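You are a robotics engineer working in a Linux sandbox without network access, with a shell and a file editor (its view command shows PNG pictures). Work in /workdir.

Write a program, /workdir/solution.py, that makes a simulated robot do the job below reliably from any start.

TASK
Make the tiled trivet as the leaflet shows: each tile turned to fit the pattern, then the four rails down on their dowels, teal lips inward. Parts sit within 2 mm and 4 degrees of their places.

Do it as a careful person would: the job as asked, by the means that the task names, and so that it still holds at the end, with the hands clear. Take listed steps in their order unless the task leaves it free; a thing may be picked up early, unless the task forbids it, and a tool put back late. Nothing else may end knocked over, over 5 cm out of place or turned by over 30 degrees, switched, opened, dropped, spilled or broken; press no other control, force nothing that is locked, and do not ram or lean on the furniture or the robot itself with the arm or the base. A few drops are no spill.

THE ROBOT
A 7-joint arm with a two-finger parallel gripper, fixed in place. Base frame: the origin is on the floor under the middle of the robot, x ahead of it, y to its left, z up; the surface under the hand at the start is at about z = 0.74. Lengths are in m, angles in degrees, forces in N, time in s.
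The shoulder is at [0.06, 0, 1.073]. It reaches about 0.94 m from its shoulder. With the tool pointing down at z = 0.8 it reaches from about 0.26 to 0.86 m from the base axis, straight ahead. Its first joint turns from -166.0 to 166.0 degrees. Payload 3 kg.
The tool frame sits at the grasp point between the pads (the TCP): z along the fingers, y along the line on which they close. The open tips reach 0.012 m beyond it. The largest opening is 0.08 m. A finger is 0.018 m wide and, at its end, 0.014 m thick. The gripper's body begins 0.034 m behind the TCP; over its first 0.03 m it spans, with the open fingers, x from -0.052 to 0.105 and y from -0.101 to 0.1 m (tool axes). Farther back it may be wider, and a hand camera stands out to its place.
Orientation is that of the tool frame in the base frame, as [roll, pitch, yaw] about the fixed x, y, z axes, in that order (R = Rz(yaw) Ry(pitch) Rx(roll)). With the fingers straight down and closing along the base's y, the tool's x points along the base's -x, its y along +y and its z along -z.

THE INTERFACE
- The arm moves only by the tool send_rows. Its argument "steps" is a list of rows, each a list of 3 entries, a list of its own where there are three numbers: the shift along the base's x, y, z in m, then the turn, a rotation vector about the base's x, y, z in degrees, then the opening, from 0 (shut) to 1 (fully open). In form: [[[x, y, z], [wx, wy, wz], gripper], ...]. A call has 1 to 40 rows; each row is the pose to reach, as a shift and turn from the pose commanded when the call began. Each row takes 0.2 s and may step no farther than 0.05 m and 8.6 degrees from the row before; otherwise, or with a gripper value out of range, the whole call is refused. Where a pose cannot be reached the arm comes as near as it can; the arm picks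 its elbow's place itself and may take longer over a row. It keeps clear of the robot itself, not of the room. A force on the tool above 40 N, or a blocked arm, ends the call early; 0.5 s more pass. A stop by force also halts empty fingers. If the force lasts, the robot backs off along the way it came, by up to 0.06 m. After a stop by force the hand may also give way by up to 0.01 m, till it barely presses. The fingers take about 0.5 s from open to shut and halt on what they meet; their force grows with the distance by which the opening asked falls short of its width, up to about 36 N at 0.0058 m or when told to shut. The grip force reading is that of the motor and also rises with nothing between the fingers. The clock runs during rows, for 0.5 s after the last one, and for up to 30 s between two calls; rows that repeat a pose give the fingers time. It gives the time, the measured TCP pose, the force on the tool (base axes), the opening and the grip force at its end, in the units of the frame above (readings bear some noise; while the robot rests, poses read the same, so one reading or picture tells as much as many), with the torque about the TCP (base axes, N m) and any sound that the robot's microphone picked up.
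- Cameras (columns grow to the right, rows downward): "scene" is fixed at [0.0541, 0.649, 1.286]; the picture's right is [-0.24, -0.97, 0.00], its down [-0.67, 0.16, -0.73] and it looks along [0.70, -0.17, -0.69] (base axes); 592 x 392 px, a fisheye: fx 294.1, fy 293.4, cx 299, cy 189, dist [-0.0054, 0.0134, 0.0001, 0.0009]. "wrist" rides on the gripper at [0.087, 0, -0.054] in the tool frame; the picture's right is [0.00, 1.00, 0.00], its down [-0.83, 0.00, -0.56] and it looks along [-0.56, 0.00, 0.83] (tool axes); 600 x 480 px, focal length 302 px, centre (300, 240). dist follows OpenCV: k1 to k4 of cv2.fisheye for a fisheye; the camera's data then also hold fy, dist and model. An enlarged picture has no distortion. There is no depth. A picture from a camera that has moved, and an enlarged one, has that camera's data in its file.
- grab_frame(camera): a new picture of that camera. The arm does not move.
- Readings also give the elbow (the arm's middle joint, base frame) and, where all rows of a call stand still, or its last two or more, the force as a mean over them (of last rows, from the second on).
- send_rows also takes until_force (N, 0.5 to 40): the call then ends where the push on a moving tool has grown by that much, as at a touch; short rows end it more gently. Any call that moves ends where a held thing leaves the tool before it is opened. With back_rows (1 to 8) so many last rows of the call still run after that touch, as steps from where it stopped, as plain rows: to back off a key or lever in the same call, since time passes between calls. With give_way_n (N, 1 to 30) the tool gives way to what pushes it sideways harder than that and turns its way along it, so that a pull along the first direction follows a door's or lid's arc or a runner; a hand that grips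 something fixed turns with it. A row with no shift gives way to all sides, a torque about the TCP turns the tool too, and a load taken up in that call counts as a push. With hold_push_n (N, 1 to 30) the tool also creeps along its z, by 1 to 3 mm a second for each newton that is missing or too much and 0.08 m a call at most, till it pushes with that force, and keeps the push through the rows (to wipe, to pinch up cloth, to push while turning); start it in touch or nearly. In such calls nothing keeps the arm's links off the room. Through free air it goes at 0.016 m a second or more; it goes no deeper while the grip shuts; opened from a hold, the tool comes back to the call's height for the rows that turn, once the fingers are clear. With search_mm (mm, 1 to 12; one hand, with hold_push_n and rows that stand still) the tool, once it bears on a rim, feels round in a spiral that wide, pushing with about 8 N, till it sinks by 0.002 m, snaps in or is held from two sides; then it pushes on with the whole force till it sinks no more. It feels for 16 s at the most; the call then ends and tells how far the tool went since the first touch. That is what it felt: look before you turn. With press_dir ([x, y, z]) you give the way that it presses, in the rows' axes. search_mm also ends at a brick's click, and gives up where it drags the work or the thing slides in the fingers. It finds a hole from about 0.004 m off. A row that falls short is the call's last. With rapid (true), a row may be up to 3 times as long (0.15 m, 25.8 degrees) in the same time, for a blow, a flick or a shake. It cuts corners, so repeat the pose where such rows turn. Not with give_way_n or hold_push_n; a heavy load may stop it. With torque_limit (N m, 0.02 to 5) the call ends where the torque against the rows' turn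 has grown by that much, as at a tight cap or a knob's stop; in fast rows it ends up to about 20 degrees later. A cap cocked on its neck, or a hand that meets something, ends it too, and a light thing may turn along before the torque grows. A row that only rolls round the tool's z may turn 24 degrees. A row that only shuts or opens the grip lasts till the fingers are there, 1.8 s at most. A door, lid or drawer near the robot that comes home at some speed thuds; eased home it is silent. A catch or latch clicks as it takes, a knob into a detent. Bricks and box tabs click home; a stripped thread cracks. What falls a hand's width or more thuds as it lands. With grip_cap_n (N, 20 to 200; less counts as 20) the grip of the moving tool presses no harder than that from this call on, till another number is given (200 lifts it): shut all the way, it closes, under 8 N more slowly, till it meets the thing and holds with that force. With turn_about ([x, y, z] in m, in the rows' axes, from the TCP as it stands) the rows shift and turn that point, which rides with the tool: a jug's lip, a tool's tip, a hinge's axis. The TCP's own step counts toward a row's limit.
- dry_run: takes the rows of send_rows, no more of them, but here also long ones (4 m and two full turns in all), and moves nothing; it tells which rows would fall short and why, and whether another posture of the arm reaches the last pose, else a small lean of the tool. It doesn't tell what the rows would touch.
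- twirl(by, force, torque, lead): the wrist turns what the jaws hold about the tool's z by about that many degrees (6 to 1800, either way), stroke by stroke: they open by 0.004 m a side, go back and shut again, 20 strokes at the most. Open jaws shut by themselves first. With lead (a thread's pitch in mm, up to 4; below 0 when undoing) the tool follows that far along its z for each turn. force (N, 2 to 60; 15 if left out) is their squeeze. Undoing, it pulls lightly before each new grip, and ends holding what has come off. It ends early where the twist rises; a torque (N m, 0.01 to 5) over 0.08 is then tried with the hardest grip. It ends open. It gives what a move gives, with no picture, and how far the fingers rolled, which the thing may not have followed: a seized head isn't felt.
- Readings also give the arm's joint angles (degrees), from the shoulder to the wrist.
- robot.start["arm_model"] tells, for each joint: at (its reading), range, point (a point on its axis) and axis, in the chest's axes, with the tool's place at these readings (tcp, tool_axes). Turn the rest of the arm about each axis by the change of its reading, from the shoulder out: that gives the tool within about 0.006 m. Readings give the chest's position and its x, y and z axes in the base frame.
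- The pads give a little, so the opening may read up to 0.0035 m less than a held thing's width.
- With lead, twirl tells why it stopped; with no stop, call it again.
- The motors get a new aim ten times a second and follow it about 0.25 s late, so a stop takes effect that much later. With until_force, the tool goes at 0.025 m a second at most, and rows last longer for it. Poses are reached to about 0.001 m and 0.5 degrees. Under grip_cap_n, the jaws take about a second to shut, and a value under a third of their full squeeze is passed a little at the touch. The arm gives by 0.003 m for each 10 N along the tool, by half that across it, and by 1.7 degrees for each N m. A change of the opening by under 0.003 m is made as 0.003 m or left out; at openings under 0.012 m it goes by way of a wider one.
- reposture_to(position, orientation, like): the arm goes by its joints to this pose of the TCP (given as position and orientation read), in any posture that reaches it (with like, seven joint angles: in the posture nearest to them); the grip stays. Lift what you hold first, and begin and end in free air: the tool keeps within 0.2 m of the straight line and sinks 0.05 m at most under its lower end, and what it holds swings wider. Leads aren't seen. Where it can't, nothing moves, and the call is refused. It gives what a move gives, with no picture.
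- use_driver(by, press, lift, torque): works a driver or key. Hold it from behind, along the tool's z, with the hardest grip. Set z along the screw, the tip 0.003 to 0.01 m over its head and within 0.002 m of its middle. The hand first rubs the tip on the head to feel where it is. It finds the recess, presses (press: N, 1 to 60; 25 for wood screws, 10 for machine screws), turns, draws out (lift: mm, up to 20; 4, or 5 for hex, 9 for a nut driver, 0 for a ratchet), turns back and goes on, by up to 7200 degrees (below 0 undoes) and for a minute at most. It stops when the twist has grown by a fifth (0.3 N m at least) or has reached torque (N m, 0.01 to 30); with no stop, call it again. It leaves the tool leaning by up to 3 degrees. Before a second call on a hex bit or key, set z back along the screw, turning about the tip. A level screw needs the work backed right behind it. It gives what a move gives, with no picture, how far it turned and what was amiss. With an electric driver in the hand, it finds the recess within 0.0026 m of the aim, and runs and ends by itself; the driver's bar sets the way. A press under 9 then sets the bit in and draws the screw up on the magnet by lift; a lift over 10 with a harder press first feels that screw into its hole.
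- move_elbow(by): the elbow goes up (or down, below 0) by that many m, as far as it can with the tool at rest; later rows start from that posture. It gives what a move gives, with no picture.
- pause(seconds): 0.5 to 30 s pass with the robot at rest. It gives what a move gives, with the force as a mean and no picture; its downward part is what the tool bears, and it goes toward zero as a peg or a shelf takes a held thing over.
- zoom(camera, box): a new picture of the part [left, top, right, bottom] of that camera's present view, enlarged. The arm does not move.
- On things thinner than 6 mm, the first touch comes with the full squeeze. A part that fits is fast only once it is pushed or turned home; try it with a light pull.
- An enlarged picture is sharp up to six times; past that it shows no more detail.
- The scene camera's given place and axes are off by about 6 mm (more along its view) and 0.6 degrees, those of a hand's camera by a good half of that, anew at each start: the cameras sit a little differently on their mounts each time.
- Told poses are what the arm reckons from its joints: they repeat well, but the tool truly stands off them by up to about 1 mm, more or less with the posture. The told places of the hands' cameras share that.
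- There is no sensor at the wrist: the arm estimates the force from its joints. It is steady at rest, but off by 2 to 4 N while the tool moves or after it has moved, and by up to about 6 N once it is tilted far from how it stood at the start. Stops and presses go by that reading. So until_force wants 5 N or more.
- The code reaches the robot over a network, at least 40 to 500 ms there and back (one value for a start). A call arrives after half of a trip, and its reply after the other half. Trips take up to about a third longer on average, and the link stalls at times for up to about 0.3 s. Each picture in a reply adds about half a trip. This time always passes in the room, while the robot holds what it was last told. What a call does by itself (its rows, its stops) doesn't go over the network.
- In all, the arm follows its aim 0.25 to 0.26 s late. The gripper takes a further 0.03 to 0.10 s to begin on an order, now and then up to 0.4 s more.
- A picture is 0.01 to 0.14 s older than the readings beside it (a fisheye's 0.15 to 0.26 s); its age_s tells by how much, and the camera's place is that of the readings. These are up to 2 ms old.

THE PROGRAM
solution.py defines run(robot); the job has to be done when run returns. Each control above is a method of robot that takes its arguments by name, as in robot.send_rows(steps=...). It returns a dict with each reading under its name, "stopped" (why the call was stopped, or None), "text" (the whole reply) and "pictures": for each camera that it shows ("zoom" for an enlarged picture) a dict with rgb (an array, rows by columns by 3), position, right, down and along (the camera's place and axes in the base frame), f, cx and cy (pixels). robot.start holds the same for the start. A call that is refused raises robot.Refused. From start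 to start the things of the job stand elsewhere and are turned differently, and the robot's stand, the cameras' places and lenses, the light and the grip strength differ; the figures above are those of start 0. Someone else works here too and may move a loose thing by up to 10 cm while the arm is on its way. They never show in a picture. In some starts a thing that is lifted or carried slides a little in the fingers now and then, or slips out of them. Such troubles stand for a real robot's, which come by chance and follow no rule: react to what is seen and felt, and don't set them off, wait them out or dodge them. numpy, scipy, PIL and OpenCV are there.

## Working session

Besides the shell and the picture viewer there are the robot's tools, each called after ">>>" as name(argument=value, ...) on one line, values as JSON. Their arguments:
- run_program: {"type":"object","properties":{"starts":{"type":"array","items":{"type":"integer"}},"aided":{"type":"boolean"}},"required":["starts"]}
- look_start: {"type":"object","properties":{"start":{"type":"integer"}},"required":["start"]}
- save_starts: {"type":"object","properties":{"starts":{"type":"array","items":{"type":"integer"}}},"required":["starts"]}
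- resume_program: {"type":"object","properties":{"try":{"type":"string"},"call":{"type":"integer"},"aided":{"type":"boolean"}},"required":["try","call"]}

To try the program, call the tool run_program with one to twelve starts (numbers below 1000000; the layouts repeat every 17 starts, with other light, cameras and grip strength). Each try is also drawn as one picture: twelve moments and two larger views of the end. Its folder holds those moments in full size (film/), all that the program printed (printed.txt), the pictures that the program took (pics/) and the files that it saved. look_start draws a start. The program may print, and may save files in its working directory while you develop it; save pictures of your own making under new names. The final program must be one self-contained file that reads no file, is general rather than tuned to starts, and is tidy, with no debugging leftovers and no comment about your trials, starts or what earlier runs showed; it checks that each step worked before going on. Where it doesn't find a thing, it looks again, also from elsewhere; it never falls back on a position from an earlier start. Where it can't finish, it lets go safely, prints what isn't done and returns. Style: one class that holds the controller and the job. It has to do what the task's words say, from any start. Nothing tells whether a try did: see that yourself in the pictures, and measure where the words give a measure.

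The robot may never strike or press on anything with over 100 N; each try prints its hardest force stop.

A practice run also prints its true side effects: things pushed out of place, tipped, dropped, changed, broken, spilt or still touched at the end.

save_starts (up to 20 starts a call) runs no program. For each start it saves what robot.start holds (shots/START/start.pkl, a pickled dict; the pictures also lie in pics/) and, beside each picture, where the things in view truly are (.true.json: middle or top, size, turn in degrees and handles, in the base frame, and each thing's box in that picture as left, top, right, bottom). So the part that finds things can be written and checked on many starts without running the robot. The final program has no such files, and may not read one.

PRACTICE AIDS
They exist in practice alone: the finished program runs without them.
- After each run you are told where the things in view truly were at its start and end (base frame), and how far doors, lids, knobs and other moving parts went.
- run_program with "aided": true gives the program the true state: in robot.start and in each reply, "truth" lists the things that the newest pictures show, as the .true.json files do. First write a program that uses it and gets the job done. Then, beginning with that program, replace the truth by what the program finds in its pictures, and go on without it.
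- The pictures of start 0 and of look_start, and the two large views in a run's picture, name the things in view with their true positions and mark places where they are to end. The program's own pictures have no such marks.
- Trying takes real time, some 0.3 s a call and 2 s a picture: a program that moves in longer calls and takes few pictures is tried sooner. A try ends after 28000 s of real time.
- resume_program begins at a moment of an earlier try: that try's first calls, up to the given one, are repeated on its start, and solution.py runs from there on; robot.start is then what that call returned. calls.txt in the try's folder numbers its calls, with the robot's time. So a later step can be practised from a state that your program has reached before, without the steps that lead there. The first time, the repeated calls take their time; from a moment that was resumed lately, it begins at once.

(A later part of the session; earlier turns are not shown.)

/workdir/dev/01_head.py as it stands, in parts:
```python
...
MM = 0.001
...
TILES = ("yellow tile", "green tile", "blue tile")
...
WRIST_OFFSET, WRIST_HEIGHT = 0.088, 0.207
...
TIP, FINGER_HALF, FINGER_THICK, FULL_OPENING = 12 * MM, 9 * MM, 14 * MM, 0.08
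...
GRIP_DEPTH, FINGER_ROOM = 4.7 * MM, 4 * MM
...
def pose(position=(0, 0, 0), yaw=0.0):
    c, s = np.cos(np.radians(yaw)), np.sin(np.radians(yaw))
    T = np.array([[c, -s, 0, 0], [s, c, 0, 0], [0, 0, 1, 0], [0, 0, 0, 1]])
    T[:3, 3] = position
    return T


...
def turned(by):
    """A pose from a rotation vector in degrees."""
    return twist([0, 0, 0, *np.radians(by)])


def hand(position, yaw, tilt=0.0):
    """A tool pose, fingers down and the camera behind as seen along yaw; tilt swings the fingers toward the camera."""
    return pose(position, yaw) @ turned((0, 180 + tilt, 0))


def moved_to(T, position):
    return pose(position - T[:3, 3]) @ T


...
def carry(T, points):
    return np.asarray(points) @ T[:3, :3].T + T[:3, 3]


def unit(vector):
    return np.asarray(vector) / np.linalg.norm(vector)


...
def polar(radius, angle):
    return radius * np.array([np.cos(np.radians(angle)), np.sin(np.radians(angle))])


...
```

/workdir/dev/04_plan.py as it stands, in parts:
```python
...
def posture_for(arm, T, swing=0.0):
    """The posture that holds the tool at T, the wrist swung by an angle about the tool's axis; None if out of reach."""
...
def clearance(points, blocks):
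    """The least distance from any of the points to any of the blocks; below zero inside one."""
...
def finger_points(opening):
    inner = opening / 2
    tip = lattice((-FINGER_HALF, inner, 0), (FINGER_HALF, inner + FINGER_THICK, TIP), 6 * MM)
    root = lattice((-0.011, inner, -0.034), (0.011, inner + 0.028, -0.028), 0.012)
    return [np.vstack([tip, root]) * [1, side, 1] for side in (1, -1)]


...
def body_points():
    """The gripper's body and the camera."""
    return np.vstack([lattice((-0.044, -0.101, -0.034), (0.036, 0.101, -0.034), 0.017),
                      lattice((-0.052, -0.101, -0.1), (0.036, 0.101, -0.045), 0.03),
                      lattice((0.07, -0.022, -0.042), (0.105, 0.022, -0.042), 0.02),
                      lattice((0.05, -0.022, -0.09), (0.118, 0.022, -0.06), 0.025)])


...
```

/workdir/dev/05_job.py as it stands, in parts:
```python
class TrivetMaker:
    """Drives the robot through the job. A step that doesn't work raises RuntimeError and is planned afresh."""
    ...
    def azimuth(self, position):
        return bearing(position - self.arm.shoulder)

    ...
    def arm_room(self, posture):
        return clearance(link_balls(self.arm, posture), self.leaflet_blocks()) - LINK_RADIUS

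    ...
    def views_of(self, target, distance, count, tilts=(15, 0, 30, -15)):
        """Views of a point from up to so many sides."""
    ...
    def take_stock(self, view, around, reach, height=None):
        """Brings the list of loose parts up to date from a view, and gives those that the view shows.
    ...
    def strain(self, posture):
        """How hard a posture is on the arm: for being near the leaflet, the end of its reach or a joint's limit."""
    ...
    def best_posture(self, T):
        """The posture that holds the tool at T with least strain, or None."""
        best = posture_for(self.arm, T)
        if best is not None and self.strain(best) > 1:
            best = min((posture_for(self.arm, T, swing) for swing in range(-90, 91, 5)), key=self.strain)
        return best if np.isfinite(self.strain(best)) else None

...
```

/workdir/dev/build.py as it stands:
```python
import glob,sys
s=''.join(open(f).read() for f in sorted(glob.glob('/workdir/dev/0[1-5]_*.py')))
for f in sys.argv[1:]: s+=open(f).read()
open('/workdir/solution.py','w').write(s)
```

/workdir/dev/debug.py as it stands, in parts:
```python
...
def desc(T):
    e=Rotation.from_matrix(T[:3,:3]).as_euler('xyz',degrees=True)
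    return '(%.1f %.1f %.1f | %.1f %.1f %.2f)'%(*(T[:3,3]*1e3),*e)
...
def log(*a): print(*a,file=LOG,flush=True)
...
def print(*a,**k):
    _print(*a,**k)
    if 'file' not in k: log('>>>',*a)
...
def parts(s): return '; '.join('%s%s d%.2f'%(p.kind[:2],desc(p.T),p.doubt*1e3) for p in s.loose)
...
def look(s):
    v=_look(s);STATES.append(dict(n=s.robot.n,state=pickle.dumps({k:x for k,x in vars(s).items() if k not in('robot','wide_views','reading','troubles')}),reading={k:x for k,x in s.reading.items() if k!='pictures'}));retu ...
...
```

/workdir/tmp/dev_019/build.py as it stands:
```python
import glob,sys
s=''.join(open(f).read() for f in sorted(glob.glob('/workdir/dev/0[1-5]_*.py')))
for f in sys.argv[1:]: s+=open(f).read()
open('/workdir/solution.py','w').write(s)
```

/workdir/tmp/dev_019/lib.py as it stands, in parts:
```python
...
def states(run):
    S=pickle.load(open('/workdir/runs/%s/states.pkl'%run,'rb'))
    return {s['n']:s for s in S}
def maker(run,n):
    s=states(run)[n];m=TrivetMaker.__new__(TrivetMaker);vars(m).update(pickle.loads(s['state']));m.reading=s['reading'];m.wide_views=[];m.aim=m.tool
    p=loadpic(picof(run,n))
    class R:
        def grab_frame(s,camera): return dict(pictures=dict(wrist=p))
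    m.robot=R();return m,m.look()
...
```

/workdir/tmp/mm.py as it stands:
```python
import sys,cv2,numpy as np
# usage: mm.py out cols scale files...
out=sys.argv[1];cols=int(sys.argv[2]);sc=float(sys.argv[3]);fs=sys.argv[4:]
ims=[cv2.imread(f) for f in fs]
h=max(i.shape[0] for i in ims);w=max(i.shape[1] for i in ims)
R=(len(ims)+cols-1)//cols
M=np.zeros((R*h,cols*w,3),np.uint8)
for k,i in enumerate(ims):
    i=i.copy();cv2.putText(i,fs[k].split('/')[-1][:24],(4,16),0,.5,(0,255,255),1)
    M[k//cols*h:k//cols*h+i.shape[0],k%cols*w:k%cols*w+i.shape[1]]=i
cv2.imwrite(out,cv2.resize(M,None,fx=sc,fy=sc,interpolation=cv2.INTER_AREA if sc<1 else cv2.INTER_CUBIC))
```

>>> run_program(starts=[1003,1004,1005,1006])

```text
start 1003: the program ran to its end; ended at 583 s after 308 calls; force stops 0; side effects: none; picture: runs/028_start1003/film.png
truly, at the start (base frame, m): blue tile middle [0.658, 0.1, 0.754], turned -142.0 degrees; green tile middle [0.734, 0.264, 0.754], turned -58.0 degrees; green tile middle [0.655, 0.334, 0.754], turned -138.0 degrees; blue tile middle [0.575, 0.295, 0.754], turned -103.0 degrees; green tile middle [0.849, 0.248, 0.753], turned 21.0 degrees; yellow tile middle [0.71, 0.168, 0.754], turned 43.0 degrees; yellow tile middle [0.794, 0.191, 0.753], turned -27.0 degrees; green tile middle [0.795, 0.345, 0.754], turned 134.0 degrees; blue tile middle [0.655, 0.223, 0.754], turned 138.0 degrees; green tile middle [0.544, 0.223, 0.754], turned 133.0 degrees; green tile middle [0.721, 0.365, 0.754], turned 44.0 degrees; blue tile middle [0.6, 0.168, 0.754], turned -133.0 degrees; long rail middle [0.353, 0.613, 0.756], turned 33.0 degrees; long rail middle [0.296, 0.753, 0.756], turned 44.0 degrees; short rail middle [0.295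, 0.667, 0.756], turned -137.0 degrees; short rail middle [0.213, 0.754, 0.756], turned -137.0 degrees
truly, at the end (base frame, m): blue tile middle [0.526, 0.609, 0.765], turned -135.0 degrees; green tile middle [0.526, 0.461, 0.765], turned -45.0 degrees; green tile middle [0.6, 0.461, 0.765], turned 45.0 degrees; blue tile middle [0.452, 0.535, 0.765], turned -45.0 degrees; green tile middle [0.563, 0.571, 0.765], turned 135.0 degrees; yellow tile middle [0.563, 0.498, 0.765], turned 45.0 degrees; yellow tile middle [0.526, 0.535, 0.765], turned -135.0 degrees; green tile middle [0.6, 0.535, 0.765], turned 135.0 degrees; blue tile middle [0.562, 0.424, 0.765], turned 45.0 degrees; green tile middle [0.49, 0.498, 0.765], turned -45.0 degrees; green tile middle [0.489, 0.572, 0.765], turned -135.0 degrees; blue tile middle [0.636, 0.497, 0.765], turned 135.0 degrees; long rail middle [0.482, 0.454, 0.767], turned -45.0 degrees; long rail middle [0.607, 0.579, 0.767], turned 135.0 degrees; short rail middle [0.625, 0.435, 0.767], turned 45.0 degrees; short rail middle [0.463, 0.597, 0.767], turned -135.0 degrees
yellow tile: in place
yellow tile: in place
green tile: in place
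green tile: the green tile slipped out of the fingers
green tile: in place
green tile: in place
green tile: in place
green tile: in place
green tile: in place
blue tile: in place
blue tile: in place
blue tile: the blue tile slipped out of the fingers
blue tile: in place
blue tile: in place
short rail: in place
short rail: in place
long rail: in place
long rail: in place
The trivet is made.

start 1004: the program ran to its end; ended at 637 s after 317 calls; force stops 0; side effects: none; picture: runs/028_start1004/film.png
truly, at the start (base frame, m): blue tile middle [0.496, -0.388, 0.754], turned 2.0 degrees; green tile middle [0.652, -0.31, 0.754], turned 0.0 degrees; green tile middle [0.652, -0.232, 0.754], turned 177.0 degrees; blue tile middle [0.574, -0.232, 0.754], turned 180.0 degrees; green tile middle [0.86, -0.365, 0.745], turned 83.0 degrees; yellow tile middle [0.574, -0.388, 0.754], turned -2.0 degrees; yellow tile middle [0.704, -0.417, 0.754], turned 24.0 degrees; green tile middle [0.73, -0.31, 0.754], turned -2.0 degrees; blue tile middle [0.574, -0.31, 0.754], turned 93.0 degrees; green tile middle [0.496, -0.232, 0.754], turned 88.0 degrees; green tile middle [0.73, -0.232, 0.754], turned -177.0 degrees; blue tile middle [0.496, -0.31, 0.754], turned -178.0 degrees; long rail middle [0.634, 0.184, 0.756], turned -172.0 degrees; long rail middle [0.618, 0.303, 0.756], turned -172.0 degrees; short rail middle [0.626, 0.244, 0.756], turned -172.0 degrees; short rail middle [0.61, 0.362, 0.756], turned -172.0 degrees
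truly, at the end (base frame, m): blue tile middle [0.752, 0.058, 0.765], turned 180.0 degrees; green tile middle [0.7, 0.058, 0.765], turned 180.0 degrees; green tile middle [0.648, -0.046, 0.765], turned -90.0 degrees; blue tile middle [0.648, -0.098, 0.765], turned 0.0 degrees; green tile middle [0.752, 0.006, 0.765], turned 90.0 degrees; yellow tile middle [0.7, 0.006, 0.765], turned 180.0 degrees; yellow tile middle [0.7, -0.046, 0.765], turned 0.0 degrees; green tile middle [0.7, -0.098, 0.765], turned 0.0 degrees; blue tile middle [0.648, 0.058, 0.765], turned -90.0 degrees; green tile middle [0.752, -0.046, 0.765], turned 90.0 degrees; green tile middle [0.648, 0.006, 0.765], turned -89.0 degrees; blue tile middle [0.752, -0.098, 0.765], turned 90.0 degrees; long rail middle [0.612, -0.02, 0.767], turned -90.0 degrees; long rail middle [0.788, -0.02, 0.767], turned 90.0 degrees; short rail middle [0.7, 0.094, 0.767], turned -180.0 degrees; short rail middle [0.7, -0.134, 0.767], turned 0.0 degrees
yellow tile: in place
yellow tile: in place
green tile: in place
green tile: in place
green tile: in place
green tile: in place
green tile: in place
green tile: in place
blue tile: in place
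blue tile: in place
blue tile: in place
blue tile: in place
short rail: in place
short rail: in place
long rail: in place
long rail: in place
The trivet is made.

start 1005: the program ran to its end; ended at 571 s after 319 calls; force stops 0; side effects: none; picture: runs/028_start1005/film.png
truly, at the start (base frame, m): blue tile middle [0.493, -0.383, 0.754], turned 2.0 degrees; green tile middle [0.649, -0.305, 0.754], turned 0.0 degrees; green tile middle [0.649, -0.227, 0.754], turned 177.0 degrees; blue tile middle [0.571, -0.227, 0.754], turned 179.0 degrees; green tile middle [0.78, -0.367, 0.75], turned -3.0 degrees; yellow tile middle [0.571, -0.383, 0.754], turned -2.0 degrees; yellow tile middle [0.686, -0.417, 0.754], turned 137.0 degrees; green tile middle [0.727, -0.305, 0.754], turned -2.0 degrees; blue tile middle [0.571, -0.305, 0.754], turned 93.0 degrees; green tile middle [0.49, -0.185, 0.753], turned -140.0 degrees; green tile middle [0.724, -0.212, 0.754], turned -173.0 degrees; blue tile middle [0.489, -0.266, 0.754], turned 120.0 degrees; long rail middle [0.666, 0.176, 0.756], turned -171.0 degrees; long rail middle [0.646, 0.294, 0.756], turned -171.0 degrees; short rail middle [0.656, 0.235, 0.756], turned -171.0 degrees; short rail middle [0.636, 0.353, 0.756], turned -171.0 degrees
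truly, at the end (base frame, m): blue tile middle [0.752, -0.098, 0.765], turned 90.0 degrees; green tile middle [0.7, 0.058, 0.765], turned 180.0 degrees; green tile middle [0.648, -0.046, 0.765], turned -90.0 degrees; blue tile middle [0.648, -0.098, 0.765], turned 0.0 degrees; green tile middle [0.752, 0.006, 0.765], turned 90.0 degrees; yellow tile middle [0.7, -0.046, 0.765], turned 0.0 degrees; yellow tile middle [0.7, 0.006, 0.765], turned 180.0 degrees; green tile middle [0.7, -0.098, 0.765], turned 0.0 degrees; blue tile middle [0.648, 0.058, 0.765], turned -90.0 degrees; green tile middle [0.752, -0.046, 0.765], turned 90.0 degrees; green tile middle [0.648, 0.006, 0.765], turned -90.0 degrees; blue tile middle [0.752, 0.058, 0.765], turned 180.0 degrees; long rail middle [0.789, -0.02, 0.767], turned 90.0 degrees; long rail middle [0.612, -0.02, 0.767], turned -90.0 degrees; short rail middle [0.7, -0.135, 0.767], turned 0.0 degrees; short rail middle [0.7, 0.095, 0.767], turned 180.0 degrees
yellow tile: in place
yellow tile: in place
green tile: in place
green tile: in place
green tile: in place
green tile: in place
green tile: in place
green tile: the green tile slipped out of the fingers
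green tile: in place
blue tile: in place
blue tile: in place
blue tile: in place
blue tile: the blue tile slipped out of the fingers
blue tile: in place
short rail: in place
short rail: in place
long rail: the part met something on the way down
long rail: in place
long rail: in place
The trivet is made.

start 1006: the program ran to its end; ended at 602 s after 319 calls; force stops 0; side effects: none; picture: runs/028_start1006/film.png
truly, at the start (base frame, m): blue tile middle [0.493, -0.283, 0.754], turned 2.0 degrees; green tile middle [0.649, -0.205, 0.754], turned 0.0 degrees; green tile middle [0.649, -0.127, 0.754], turned 177.0 degrees; blue tile middle [0.571, -0.127, 0.754], turned 179.0 degrees; green tile middle [0.73, -0.372, 0.745], turned 43.0 degrees; yellow tile middle [0.571, -0.283, 0.754], turned -2.0 degrees; yellow tile middle [0.649, -0.283, 0.754], turned 88.0 degrees; green tile middle [0.736, -0.191, 0.754], turned 90.0 degrees; blue tile middle [0.571, -0.205, 0.754], turned 93.0 degrees; green tile middle [0.493, -0.127, 0.754], turned 88.0 degrees; green tile middle [0.755, -0.112, 0.754], turned 45.0 degrees; blue tile middle [0.493, -0.205, 0.754], turned -178.0 degrees; long rail middle [0.642, 0.288, 0.756], turned 180.0 degrees; long rail middle [0.643, 0.408, 0.756], turned 180.0 degrees; short rail middle [0.642, 0.348, 0.756], turned 180.0 degrees; short rail middle [0.643, 0.468, 0.756], turned 180.0 degrees
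truly, at the end (base frame, m): blue tile middle [0.752, 0.158, 0.765], turned 180.0 degrees; green tile middle [0.7, 0.002, 0.765], turned 0.0 degrees; green tile middle [0.7, 0.158, 0.765], turned 180.0 degrees; blue tile middle [0.648, 0.158, 0.765], turned -90.0 degrees; green tile middle [0.648, 0.054, 0.765], turned -90.0 degrees; yellow tile middle [0.7, 0.106, 0.765], turned 180.0 degrees; yellow tile middle [0.7, 0.054, 0.765], turned 0.0 degrees; green tile middle [0.648, 0.106, 0.765], turned -90.0 degrees; blue tile middle [0.752, 0.002, 0.765], turned 90.0 degrees; green tile middle [0.752, 0.106, 0.765], turned 90.0 degrees; green tile middle [0.752, 0.054, 0.765], turned 90.0 degrees; blue tile middle [0.648, 0.002, 0.765], turned 0.0 degrees; long rail middle [0.789, 0.08, 0.767], turned 90.0 degrees; long rail middle [0.612, 0.08, 0.767], turned -90.0 degrees; short rail middle [0.7, -0.035, 0.767], turned 0.0 degrees; short rail middle [0.7, 0.195, 0.767], turned 180.0 degrees
yellow tile: in place
yellow tile: the yellow tile slipped out of the fingers
yellow tile: in place
green tile: in place
green tile: in place
green tile: in place
green tile: in place
green tile: in place
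green tile: in place
blue tile: in place
blue tile: in place
blue tile: in place
blue tile: the blue tile slipped out of the fingers
blue tile: in place
short rail: in place
short rail: the short rail slipped out of the fingers
short rail: in place
long rail: in place
long rail: in place
The trivet is made.
```

View /workdir/runs/028_start1005/film.png

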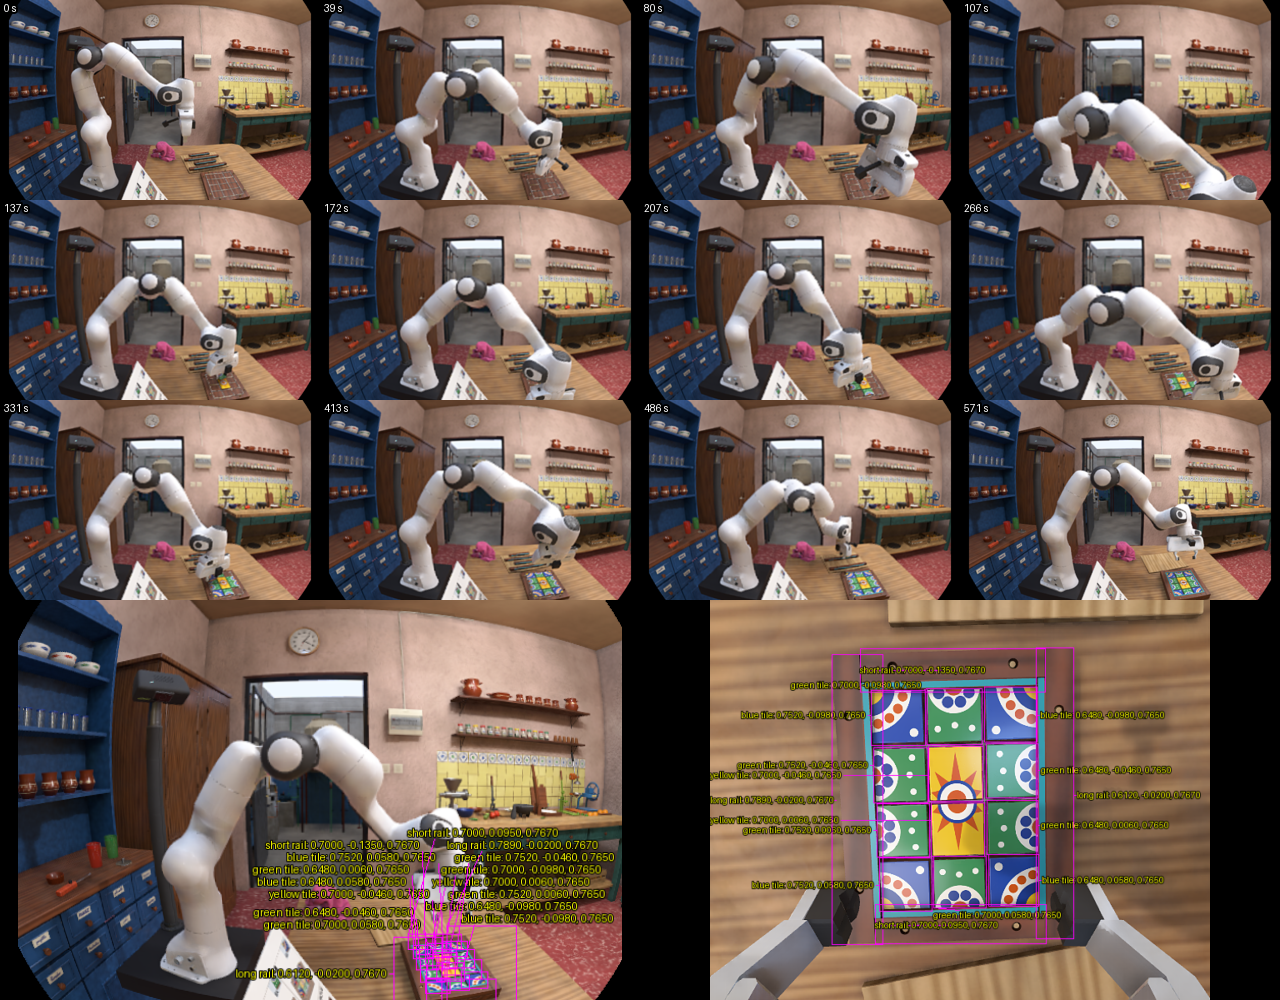

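>>> run_program(starts=[1018])

```text
start 1018: the program ran to its end; ended at 458 s after 219 calls; force stops 0; side effects: none; picture: runs/029_start1018/film.png
truly, at the start (base frame, m): blue tile middle [0.689, 0.149, 0.752], turned -12.0 degrees; green tile middle [0.71, 0.349, 0.754], turned 45.0 degrees; green tile middle [0.667, 0.404, 0.754], turned -36.0 degrees; blue tile middle [0.6, 0.349, 0.754], turned -136.0 degrees; green tile middle [0.871, 0.332, 0.752], turned -29.0 degrees; yellow tile middle [0.71, 0.239, 0.754], turned 43.0 degrees; yellow tile middle [0.765, 0.294, 0.754], turned 133.0 degrees; green tile middle [0.765, 0.404, 0.754], turned 43.0 degrees; blue tile middle [0.655, 0.294, 0.754], turned 138.0 degrees; green tile middle [0.544, 0.294, 0.754], turned 133.0 degrees; green tile middle [0.71, 0.46, 0.754], turned -132.0 degrees; blue tile middle [0.6, 0.239, 0.754], turned -133.0 degrees; long rail middle [0.407, 0.712, 0.754], turned -141.0 degrees; long rail middle [0.241, 0.763, 0.756], turned -135.0 degrees; short rail middle [0.284, 0.72, 0.756], turned -135.0 degrees; short rail middle [0.183, 0.821, 0.756], turned 34.0 degrees
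truly, at the end (base frame, m): blue tile middle [0.689, 0.149, 0.752], turned -12.0 degrees; green tile middle [0.489, 0.642, 0.765], turned -135.0 degrees; green tile middle [0.599, 0.532, 0.765], turned 45.0 degrees; blue tile middle [0.6, 0.349, 0.754], turned -136.0 degrees; green tile middle [0.871, 0.331, 0.752], turned -29.0 degrees; yellow tile middle [0.562, 0.569, 0.765], turned 45.0 degrees; yellow tile middle [0.526, 0.605, 0.765], turned -135.0 degrees; green tile middle [0.599, 0.605, 0.765], turned 135.0 degrees; blue tile middle [0.655, 0.294, 0.754], turned 138.0 degrees; green tile middle [0.526, 0.532, 0.765], turned -45.0 degrees; green tile middle [0.49, 0.568, 0.765], turned -45.0 degrees; blue tile middle [0.6, 0.239, 0.754], turned -133.0 degrees; long rail middle [0.407, 0.712, 0.754], turned -141.0 degrees; long rail middle [0.241, 0.763, 0.756], turned -135.0 degrees; short rail middle [0.284, 0.72, 0.756], turned -135.0 degrees; short rail middle [0.183, 0.821, 0.756], turned 34.0 degrees
yellow tile: the yellow tile slipped out of the fingers
yellow tile: in place
yellow tile: in place
green tile: in place
green tile: in place
green tile: the green tile slipped out of the fingers
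green tile: in place
green tile: in place
green tile: in place
green tile: a part is out of the fingertips' reach
green tile: a part is out of the fingertips' reach
green tile: a part is out of the fingertips' reach
green tile: a part is out of the fingertips' reach
green tile: a part is out of the fingertips' reach
green tile: a part is out of the fingertips' reach
green tile: a part is out of the fingertips' reach
green tile: a part is out of the fingertips' reach
green tile: a part is out of the fingertips' reach
green tile: a part is out of the fingertips' reach
green tile: a part is out of the fingertips' reach
green tile: a part is out of the fingertips' reach
green tile: a part is out of the fingertips' reach
green tile: a part is out of the fingertips' reach
green tile: a part is out of the fingertips' reach
Stopped: a green tile could not be put in its place. Not in place: green tile, blue tile, blue tile, blue tile, blue tile, short rail, short rail, long rail, long rail
```

```bash
cd /workdir; ls runs/029_start1018/pics | tail -8; tail -12 runs/029_start1018/calls.txt; cat tmp/reach.py; python tmp/mm.py tmp/o.png 2 1.3 $(ls runs/029_start1018/pics/*wrist.png | tail -2) $(ls runs/029_start1018/pics/*wrist.png | sed -n '2,3p')
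```

```text
245_wrist.json
245_wrist.png
247_wrist.json
247_wrist.png
249_wrist.json
249_wrist.png
251_wrist.json
251_wrist.png
208 436.1 s send_rows
209 436.2 s grab_frame
210 438.6 s send_rows
211 438.8 s grab_frame
212 445.2 s send_rows
213 445.4 s grab_frame
214 447.8 s send_rows
215 448.0 s grab_frame
216 454.6 s send_rows
217 454.7 s grab_frame
218 457.0 s send_rows
219 458.1 s send_rows
exec(open('/workdir/dev/lib.py').read())
S=np.array([.06,0,1.073])
def lay(s):
    f=glob.glob(f'shots/{s}/**/*wrist.true.json',recursive=True)+glob.glob(f'shots/{s}/**/*scene.true.json',recursive=True)
    d={}
    for x in f:
        for t in json.load(open(x))['things']: d[tuple(t['centre'])]=t
    return list(d.values())
def frame(th):
    P=np.array([t['centre'][:2] for t in th if 'tile' in t['name']]);R=np.array([t['centre'][:2] for t in th if 'rail' in t['name']])
    yaw=45 if P[:,1].mean()>0 else 0
    Q=P@pose(yaw=yaw)[:2,:2]
    G=np.array([[i*.078,-j*.078] for i in range(4) for j in range(3)])
    best=max(((np.sum(np.linalg.norm((Q-o)[:,None]-G,axis=2).min(1)<.012),tuple(o)) for q in Q for o in q-G))
    o=np.array(best[1]);D=(Q-o)[:,None]-G;n=np.linalg.norm(D,axis=2);m=n.min(1)<.012
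    o=o+D[np.arange(len(Q)),n.argmin(1)][m].mean(0)
    return yaw,o,best[0]
if __name__=='__main__':
  for s in [*range(15),16]:
    th=lay(s);yaw,o,n=frame(th);R=pose(yaw=yaw)[:2,:2]
    far=sorted([(round(float(np.linalg.norm(np.array(t['centre'][:2])-S[:2])),3),round(float(wrap(4*(t['yaw']-np.degrees(np.arctan2(t['centre'][1],t['centre'][0]-.06))))/4)),t['tilt'],t['centre'][2]) for t in th if 'tile' in t['name']])[::-1]
    print(s,len(th),yaw,(o-S[:2]@R).round(3),n,[f for f in far if f[0]>.785],'rails',[round(float(np.linalg.norm(np.array(t['centre'][:2])-S[:2])),3) for t in th if 'rail' in t['name']])
```

View /workdir/tmp/o.png

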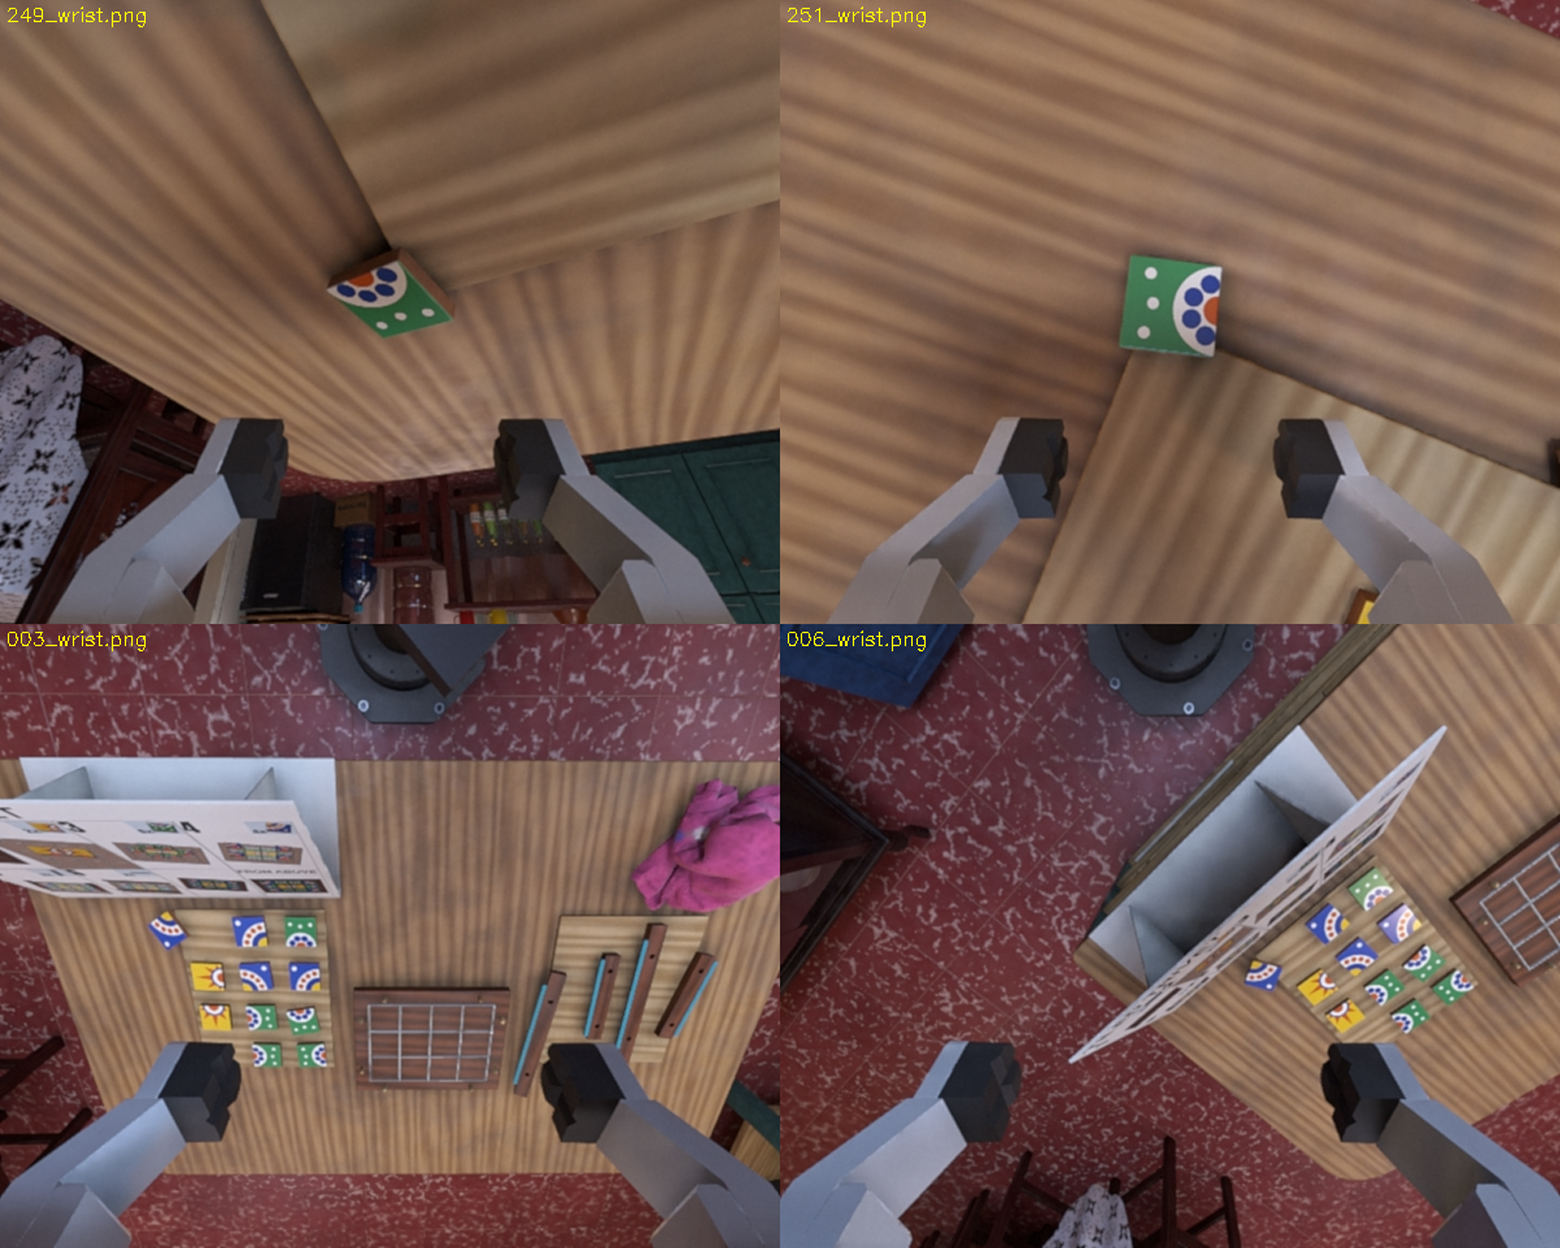

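>>> save_starts(starts=[15,32,49,1018])

```text
start 15: the simulator could not run this start; take another
shots/32: start.pkl, pics/000_scene.true.json, pics/000_wrist.true.json
shots/49: start.pkl, pics/000_scene.true.json, pics/000_wrist.true.json
shots/1018: start.pkl, pics/000_scene.true.json, pics/000_wrist.true.json
```

```bash
cd /workdir && python tmp/reach.py; cat > tmp/faronly.py <<'E'

# ---- development only: go for the farthest green tile first, then stop
def complete(s,seats):
    far=max((p for p in s.loose if p.kind in TILES),key=lambda p:np.linalg.norm(p.T[:2,3]-s.arm.shoulder[:2]))
    for v in s.views_of(far.T[:3,3],0.2,2): s.take_stock(v,far.T[:3,3],.15)
    log('FAR',desc(far.T),parts(s));s.look()
    raise RuntimeError('end of practice')
TrivetMaker.complete=complete
E
python dev/build.py dev/debug.py tmp/faronly.py
```

```text
0 16 45 [ 0.5   -0.185] 5 [(0.827, 4, 14, 0.753), (0.812, 19, 0, 0.754)] rails [0.679, 0.789, 0.707, 0.769]
1 16 0 [ 0.436 -0.232] 10 [(0.879, 18, 0, 0.745)] rails [0.603, 0.635, 0.616, 0.658]
2 16 0 [ 0.433 -0.227] 7 [(0.808, 24, 12, 0.75)] rails [0.631, 0.656, 0.641, 0.676]
3 16 0 [ 0.433 -0.127] 9 [] rails [0.649, 0.712, 0.678, 0.748]
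4 16 45 [ 0.501 -0.085] 8 [(0.865, -44, 0, 0.745)] rails [0.729, 0.796, 0.761, 0.834]
5 16 0 [ 0.437 -0.206] 10 [(0.846, -37, 0, 0.745)] rails [0.582, 0.664, 0.63, 0.7]
6 16 0 [ 0.433 -0.227] 8 [(0.793, 4, 0, 0.754)] rails [0.631, 0.651, 0.638, 0.669]
7 16 0 [ 0.433 -0.227] 8 [(0.824, -13, 16, 0.752)] rails [0.616, 0.651, 0.63, 0.675]
8 16 0 [ 0.433 -0.177] 7 [(0.81, 13, 0, 0.745)] rails [0.624, 0.697, 0.669, 0.796]
9 16 45 [ 0.501 -0.234] 8 [(0.874, -9, 10, 0.751), (0.798, 21, 0, 0.754)] rails [0.678, 0.712, 0.751, 0.735]
10 16 45 [ 0.502 -0.144] 10 [(0.819, -44, 11, 0.751)] rails [0.769, 0.759, 0.742, 0.779]
11 16 0 [ 0.433 -0.227] 7 [(0.823, -33, 11, 0.751)] rails [0.623, 0.657, 0.638, 0.655]
12 16 0 [ 0.433 -0.277] 10 [(0.844, 6, 9, 0.75)] rails [0.594, 0.646, 0.618, 0.657]
13 16 0 [ 0.433 -0.128] 9 [] rails [0.651, 0.724, 0.686, 0.764]
14 16 45 [ 0.501 -0.234] 8 [(0.869, 25, 0, 0.754), (0.798, 21, 0, 0.754)] rails [0.655, 0.709, 0.679, 0.742]
16 16 45 [ 0.501 -0.134] 9 [(0.824, -20, 14, 0.753)] rails [0.689, 0.738, 0.711, 0.808]
```

>>> run_program(starts=[1018])

```text
start 1018: the program ran to its end; ended at 118 s after 39 calls; force stops 0; side effects: none; picture: runs/031_start1018/film.png
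truly, at the start (base frame, m): blue tile middle [0.689, 0.149, 0.752], turned -12.0 degrees; green tile middle [0.71, 0.349, 0.754], turned 45.0 degrees; green tile middle [0.667, 0.404, 0.754], turned -36.0 degrees; blue tile middle [0.6, 0.349, 0.754], turned -136.0 degrees; green tile middle [0.871, 0.332, 0.752], turned -29.0 degrees; yellow tile middle [0.71, 0.239, 0.754], turned 43.0 degrees; yellow tile middle [0.765, 0.294, 0.754], turned 133.0 degrees; green tile middle [0.765, 0.404, 0.754], turned 43.0 degrees; blue tile middle [0.655, 0.294, 0.754], turned 138.0 degrees; green tile middle [0.544, 0.294, 0.754], turned 133.0 degrees; green tile middle [0.71, 0.46, 0.754], turned -132.0 degrees; blue tile middle [0.6, 0.239, 0.754], turned -133.0 degrees; long rail middle [0.407, 0.712, 0.754], turned -141.0 degrees; long rail middle [0.241, 0.763, 0.756], turned -135.0 degrees; short rail middle [0.284, 0.72, 0.756], turned -135.0 degrees; short rail middle [0.183, 0.821, 0.756], turned 34.0 degrees
truly, at the end (base frame, m): green tile middle [0.71, 0.349, 0.754], turned 45.0 degrees; green tile middle [0.667, 0.404, 0.754], turned -36.0 degrees; blue tile middle [0.6, 0.349, 0.754], turned -136.0 degrees; green tile middle [0.871, 0.332, 0.752], turned -29.0 degrees; yellow tile middle [0.71, 0.239, 0.754], turned 43.0 degrees; yellow tile middle [0.765, 0.294, 0.754], turned 133.0 degrees; green tile middle [0.765, 0.404, 0.754], turned 43.0 degrees; blue tile middle [0.655, 0.294, 0.754], turned 138.0 degrees; green tile middle [0.544, 0.294, 0.754], turned 133.0 degrees; green tile middle [0.71, 0.46, 0.754], turned -132.0 degrees; blue tile middle [0.6, 0.239, 0.754], turned -133.0 degrees; long rail middle [0.407, 0.712, 0.754], turned -141.0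 degrees; long rail middle [0.241, 0.763, 0.756], turned -135.0 degrees; short rail middle [0.284, 0.72, 0.756], turned -135.0 degrees; short rail middle [0.183, 0.821, 0.756], turned 34.0 degrees; trivet base middle [0.544, 0.587, 0.756], turned 135.0 degrees
Stopped: end of practice. Not in place: yellow tile, yellow tile, green tile, green tile, green tile, green tile, green tile, green tile, blue tile, blue tile, blue tile, blue tile, short rail, short rail, long rail, long rail
```

```bash
cd /workdir; grep -v "^   #" runs/031_start1018/log.txt | cut -c1-400; python - <<'E'
import json,glob,pickle,numpy as np
for s in (32,49,1018):
    d={}
    for x in glob.glob(f'/workdir/shots/{s}/**/*.true.json',recursive=True):
        for t in json.load(open(x))['things']: d[tuple(t['centre'])]=t
    st=pickle.load(open(f'/workdir/shots/{s}/start.pkl','rb'))
    print(s,st['chest position'],[(t['name'],t['centre'],t['yaw'],t['tilt']) for t in d.values() if t['tilt']>1])
E
```

```text
survey ('(541.9 585.9 762.1 | 0.0 0.0 134.90)', '(609.4 154.8 742.1 | 0.0 0.0 45.15)') cpu 12.6
go_by_joints ('(454.1 658.0 916.4 | y-39 s15)', array([ 73.,  55., -18.,  59.,   0.,  70., 101.]), np.float64(0.02)) cpu 0.0
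find_board (True, '(541.7 589.0 759.6 | 0.0 0.0 135.00)') cpu 1.9
calibrate (array([-0.65,  2.91,  2.1 ]), array([ 0.29,  0.09, -0.37]), '(543.1 587.7 759.6 | 0.0 0.0 135.39)')
calibrate_camera (array([-0.65,  3.39,  1.37]), array([ 0.29,  0.09, -0.37]), '(543.1 587.7 760.5 | 0.0 0.0 135.39)') cpu 4.7
take_stock (15, 15) cpu 7.9
take_stock (15, 11) cpu 3.6
take_stock (15, 0) cpu 2.7
take_stock (15, 4) cpu 3.6
take_stock (15, 11) cpu 3.0
   boardfit score 0.95 support 0.89 n 119 doubt 0.40
measure_board (True, '(541.6 586.2 760.8 | 0.0 0.0 135.41)') cpu 0.0
take_stock (16, 10) cpu 16.2
find_parts ('(611.4 155.1 740.5 | 0.0 0.0 45.45)', 'lo(405.4 713.9 762.2 | -17.7 -1.7 -140.50) d0.52; sh(280.4 722.6 763.7 | 0.0 0.0 -134.68) d1.96; sh(181.5 817.9 761.2 | 0.0 0.0 35.15) d2.79; lo(238.1 765.3 763.3 | 0.0 0.0 -135.04) d3.11; bl(599.2 238.6 758.9 | 0.0 0.0 47.64) d3.22; gr(543.6 293.6 758.7 | 0.0 0.0 43.38) d4.63; gr(763.5 405.4 760.0 | 0.0 0.0 -46.91) d2.24; gr(708.0 460.2 759.4 | 
take_stock (16, 4) cpu 1.2
take_stock (16, 3) cpu 0.6
FAR (870.7 332.2 756.9 | -12.6 3.1 -119.39) lo(405.4 713.9 762.2 | -17.7 -1.7 -140.50) d0.52; sh(280.4 722.6 763.7 | 0.0 0.0 -134.68) d1.96; sh(181.5 817.9 761.2 | 0.0 0.0 35.15) d2.79; lo(238.1 765.3 763.3 | 0.0 0.0 -135.04) d3.11; bl(599.2 238.6 758.9 | 0.0 0.0 47.64) d3.22; gr(543.6 293.6 758.7 | 0.0 0.0 43.38) d4.63; bl(653.8 294.4 759.3 | 0.0 0.0 -41.69) d2.62; bl(597.8 349.1 758.5 | 0.0 0.0 
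>>> Stopped: end of practice. Not in place: yellow tile, yellow tile, green tile, green tile, green tile, green tile, green tile, green tile, blue tile, blue tile, blue tile, blue tile, short rail, short rail, long rail, long rail
cpu total 57.927234004
32 [-0.0001, 0.0002, 1.073] [('blue tile', [0.689, 0.149, 0.752], -12.0, 12), ('green tile', [0.871, 0.332, 0.752], -29.0, 13), ('long rail', [0.407, 0.712, 0.754], -141.0, 17)]
49 [-0.0001, -0.0001, 1.0731] [('blue tile', [0.689, 0.149, 0.752], -12.0, 12), ('green tile', [0.871, 0.332, 0.752], -29.0, 13), ('long rail', [0.407, 0.712, 0.754], -141.0, 17)]
1018 [0.0001, 0.0001, 1.0729] [('blue tile', [0.689, 0.149, 0.752], -12.0, 12), ('green tile', [0.871, 0.332, 0.752], -29.0, 13), ('long rail', [0.407, 0.712, 0.754], -141.0, 17)]
```

```bash
cd /workdir && cat > tmp/t2.py <<'E'
import sys;sys.path.insert(0,'/workdir/dev')
from lib import *
S=states('031_start1018');n=max(S);m,v=maker('031_start1018',n)
far=max((p for p in m.loose if p.kind in TILES),key=lambda p:np.linalg.norm(p.T[:2,3]-m.arm.shoulder[:2]))
print(desc(far.T),m.table,[(desc(b.T),b.high) for b in m.mats])
def stretch(T):
    along=T[:3,2];head=T[:3,3]-WRIST_HEIGHT*along;side=unit(np.cross(along,head-m.arm.shoulder));return np.linalg.norm(head-WRIST_OFFSET*np.cross(side,along)-m.arm.shoulder)
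blocks=m.blocks(far.T,far);fingers=np.vstack(finger_points(.056))
rows=[]
for side,offset,tilt,roll in product((0,90,180,270),(0,12,16,19,-12,-16,-19),(20,30,35,40,45,50,55),(0,4,-4,8,-8)):
    depth=GRIP_DEPTH+3*MM*min(abs(tilt)/30,1);height=np.dot(polar(1,abs(tilt)),(TIP,FINGER_HALF))-depth
    T=far.T@pose((0,0,height),side)@turned((roll,0,0))@hand((offset*MM,0,0),0,tilt)
    rows.append((stretch(T),side,offset,tilt,roll,clearance(carry(T,fingers),blocks),clearance(carry(T,body_points()),blocks),clearance(carry(T,fingers),m.mats),m.arm_room(posture_for(m.arm,T)) if posture_for(m.arm,T) else np.nan))
rows.sort()
for r in [r for r in rows if r[5]>0 and r[6]>0][:25]: print('%.4f side %d off %d tilt %d roll %d fing %.1f body %.1f mat %.1f room %.0f'%(*r[:5],*np.array(r[5:])*1e3))
print()
for r in rows[:8]: print('%.4f side %d off %d tilt %d roll %d fing %.1f body %.1f mat %.1f room %.0f'%(*r[:5],*np.array(r[5:])*1e3))
for tilt in (20,25,30,35,40,45):
    T=hand(np.zeros(3),m.azimuth(far.T[:3,3]),tilt);T=moved_to(T,far.T[:3,3]-carry(T,(-FINGER_HALF,0,TIP)))
    p=m.best_posture(T)
    print(tilt,stretch(T).round(4),clearance(carry(T,body_points()),m.blocks(T)).round(4),p and (m.arm_room(p),m.strain(p),p.joints.round()))
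E
python tmp/t2.py
```

```text
(870.7 332.2 756.9) rp -12.6 3.1 yaw -119.39 0.7404999999999999 [('(681.3 322.3 740.5) rp 0.0 0.0 yaw 45.45', array([0.15415049, 0.11487453, 0.009     ])), ('(237.8 766.7 740.5) rp 0.0 0.0 yaw 35.15', array([0.14232857, 0.10502855, 0.009     ]))]
0.7122 side 0 off 19 tilt 40 roll 8 fing 4.3 body 1.2 mat 0.9 room -37
0.7142 side 0 off 16 tilt 40 roll 8 fing 4.5 body 1.4 mat 1.0 room -41
0.7170 side 0 off 12 tilt 40 roll 8 fing 4.7 body 1.6 mat 1.2 room nan
0.7172 side 0 off 19 tilt 35 roll 8 fing 4.2 body 6.1 mat 0.8 room nan
0.7175 side 0 off 19 tilt 40 roll 4 fing 1.5 body 2.2 mat 2.9 room nan
0.7192 side 0 off 16 tilt 35 roll 8 fing 4.4 body 6.2 mat 0.9 room nan
0.7196 side 0 off 16 tilt 40 roll 4 fing 1.7 body 2.4 mat 3.1 room nan
0.7213 side 0 off 0 tilt 45 roll 8 fing 5.4 body 0.4 mat 2.0 room nan
0.7215 side 270 off 19 tilt 45 roll -4 fing 7.6 body 0.3 mat 2.2 room nan
0.7220 side 0 off 12 tilt 35 roll 8 fing 4.6 body 6.4 mat 1.2 room nan
0.7223 side 0 off 12 tilt 40 roll 4 fing 1.9 body 2.6 mat 3.3 room nan
0.7232 side 0 off 19 tilt 35 roll 4 fing 1.4 body 7.1 mat 2.8 room nan
0.7233 side 0 off 19 tilt 30 roll 8 fing 4.2 body 10.8 mat 0.7 room nan
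0.7237 side 270 off 19 tilt 35 roll -8 fing 5.5 body 3.1 mat -0.9 room nan
0.7237 side 270 off 19 tilt 50 roll 0 fing 10.0 body 2.0 mat 4.5 room nan
0.7252 side 0 off 16 tilt 35 roll 4 fing 1.6 body 7.2 mat 3.0 room nan
0.7253 side 0 off 0 tilt 40 roll 8 fing 5.3 body 5.0 mat 1.9 room nan
0.7253 side 0 off 16 tilt 30 roll 8 fing 4.3 body 11.0 mat 0.9 room nan
0.7255 side 270 off 16 tilt 50 roll 0 fing 9.4 body 1.4 mat 6.8 room nan
0.7255 side 270 off 16 tilt 35 roll -8 fing 4.8 body 2.4 mat 1.8 room nan
0.7256 side 270 off 19 tilt 40 roll -4 fing 7.8 body 5.2 mat 1.1 room nan
0.7258 side 270 off 19 tilt 55 roll 4 fing 11.4 body 3.2 mat 6.9 room nan
0.7266 side 0 off -12 tilt 50 roll 8 fing 6.1 body 1.0 mat 2.7 room nan
0.7273 side 270 off 16 tilt 40 roll -4 fing 7.2 body 4.5 mat 3.8 room nan
0.7275 side 270 off 16 tilt 55 roll 4 fing 10.8 body 2.6 mat 8.7 room nan

0.7035 side 0 off 19 tilt 55 roll 8 fing 4.5 body -6.6 mat 1.1 room -68
0.7054 side 0 off 19 tilt 50 roll 8 fing 4.4 body -4.0 mat 1.0 room -56
0.7055 side 0 off 16 tilt 55 roll 8 fing 4.7 body -6.4 mat 1.2 room -70
0.7070 side 0 off 19 tilt 55 roll 4 fing 1.7 body -13.4 mat 3.1 room -69
0.7075 side 0 off 16 tilt 50 roll 8 fing 4.6 body -4.2 mat 1.2 room -54
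0.7082 side 0 off 12 tilt 55 roll 8 fing 4.9 body -6.2 mat 1.5 room -68
0.7083 side 0 off 19 tilt 45 roll 8 fing 4.4 body -3.4 mat 0.9 room -40
0.7089 side 0 off 16 tilt 55 roll 4 fing 1.9 body -13.3 mat 3.3 room -71
20 0.8632 0.0384 None
25 0.884 0.0356 None
30 0.9049 0.033 None
35 0.9257 0.0306 None
40 0.9464 0.0285 None
45 0.9667 0.0242 None
```

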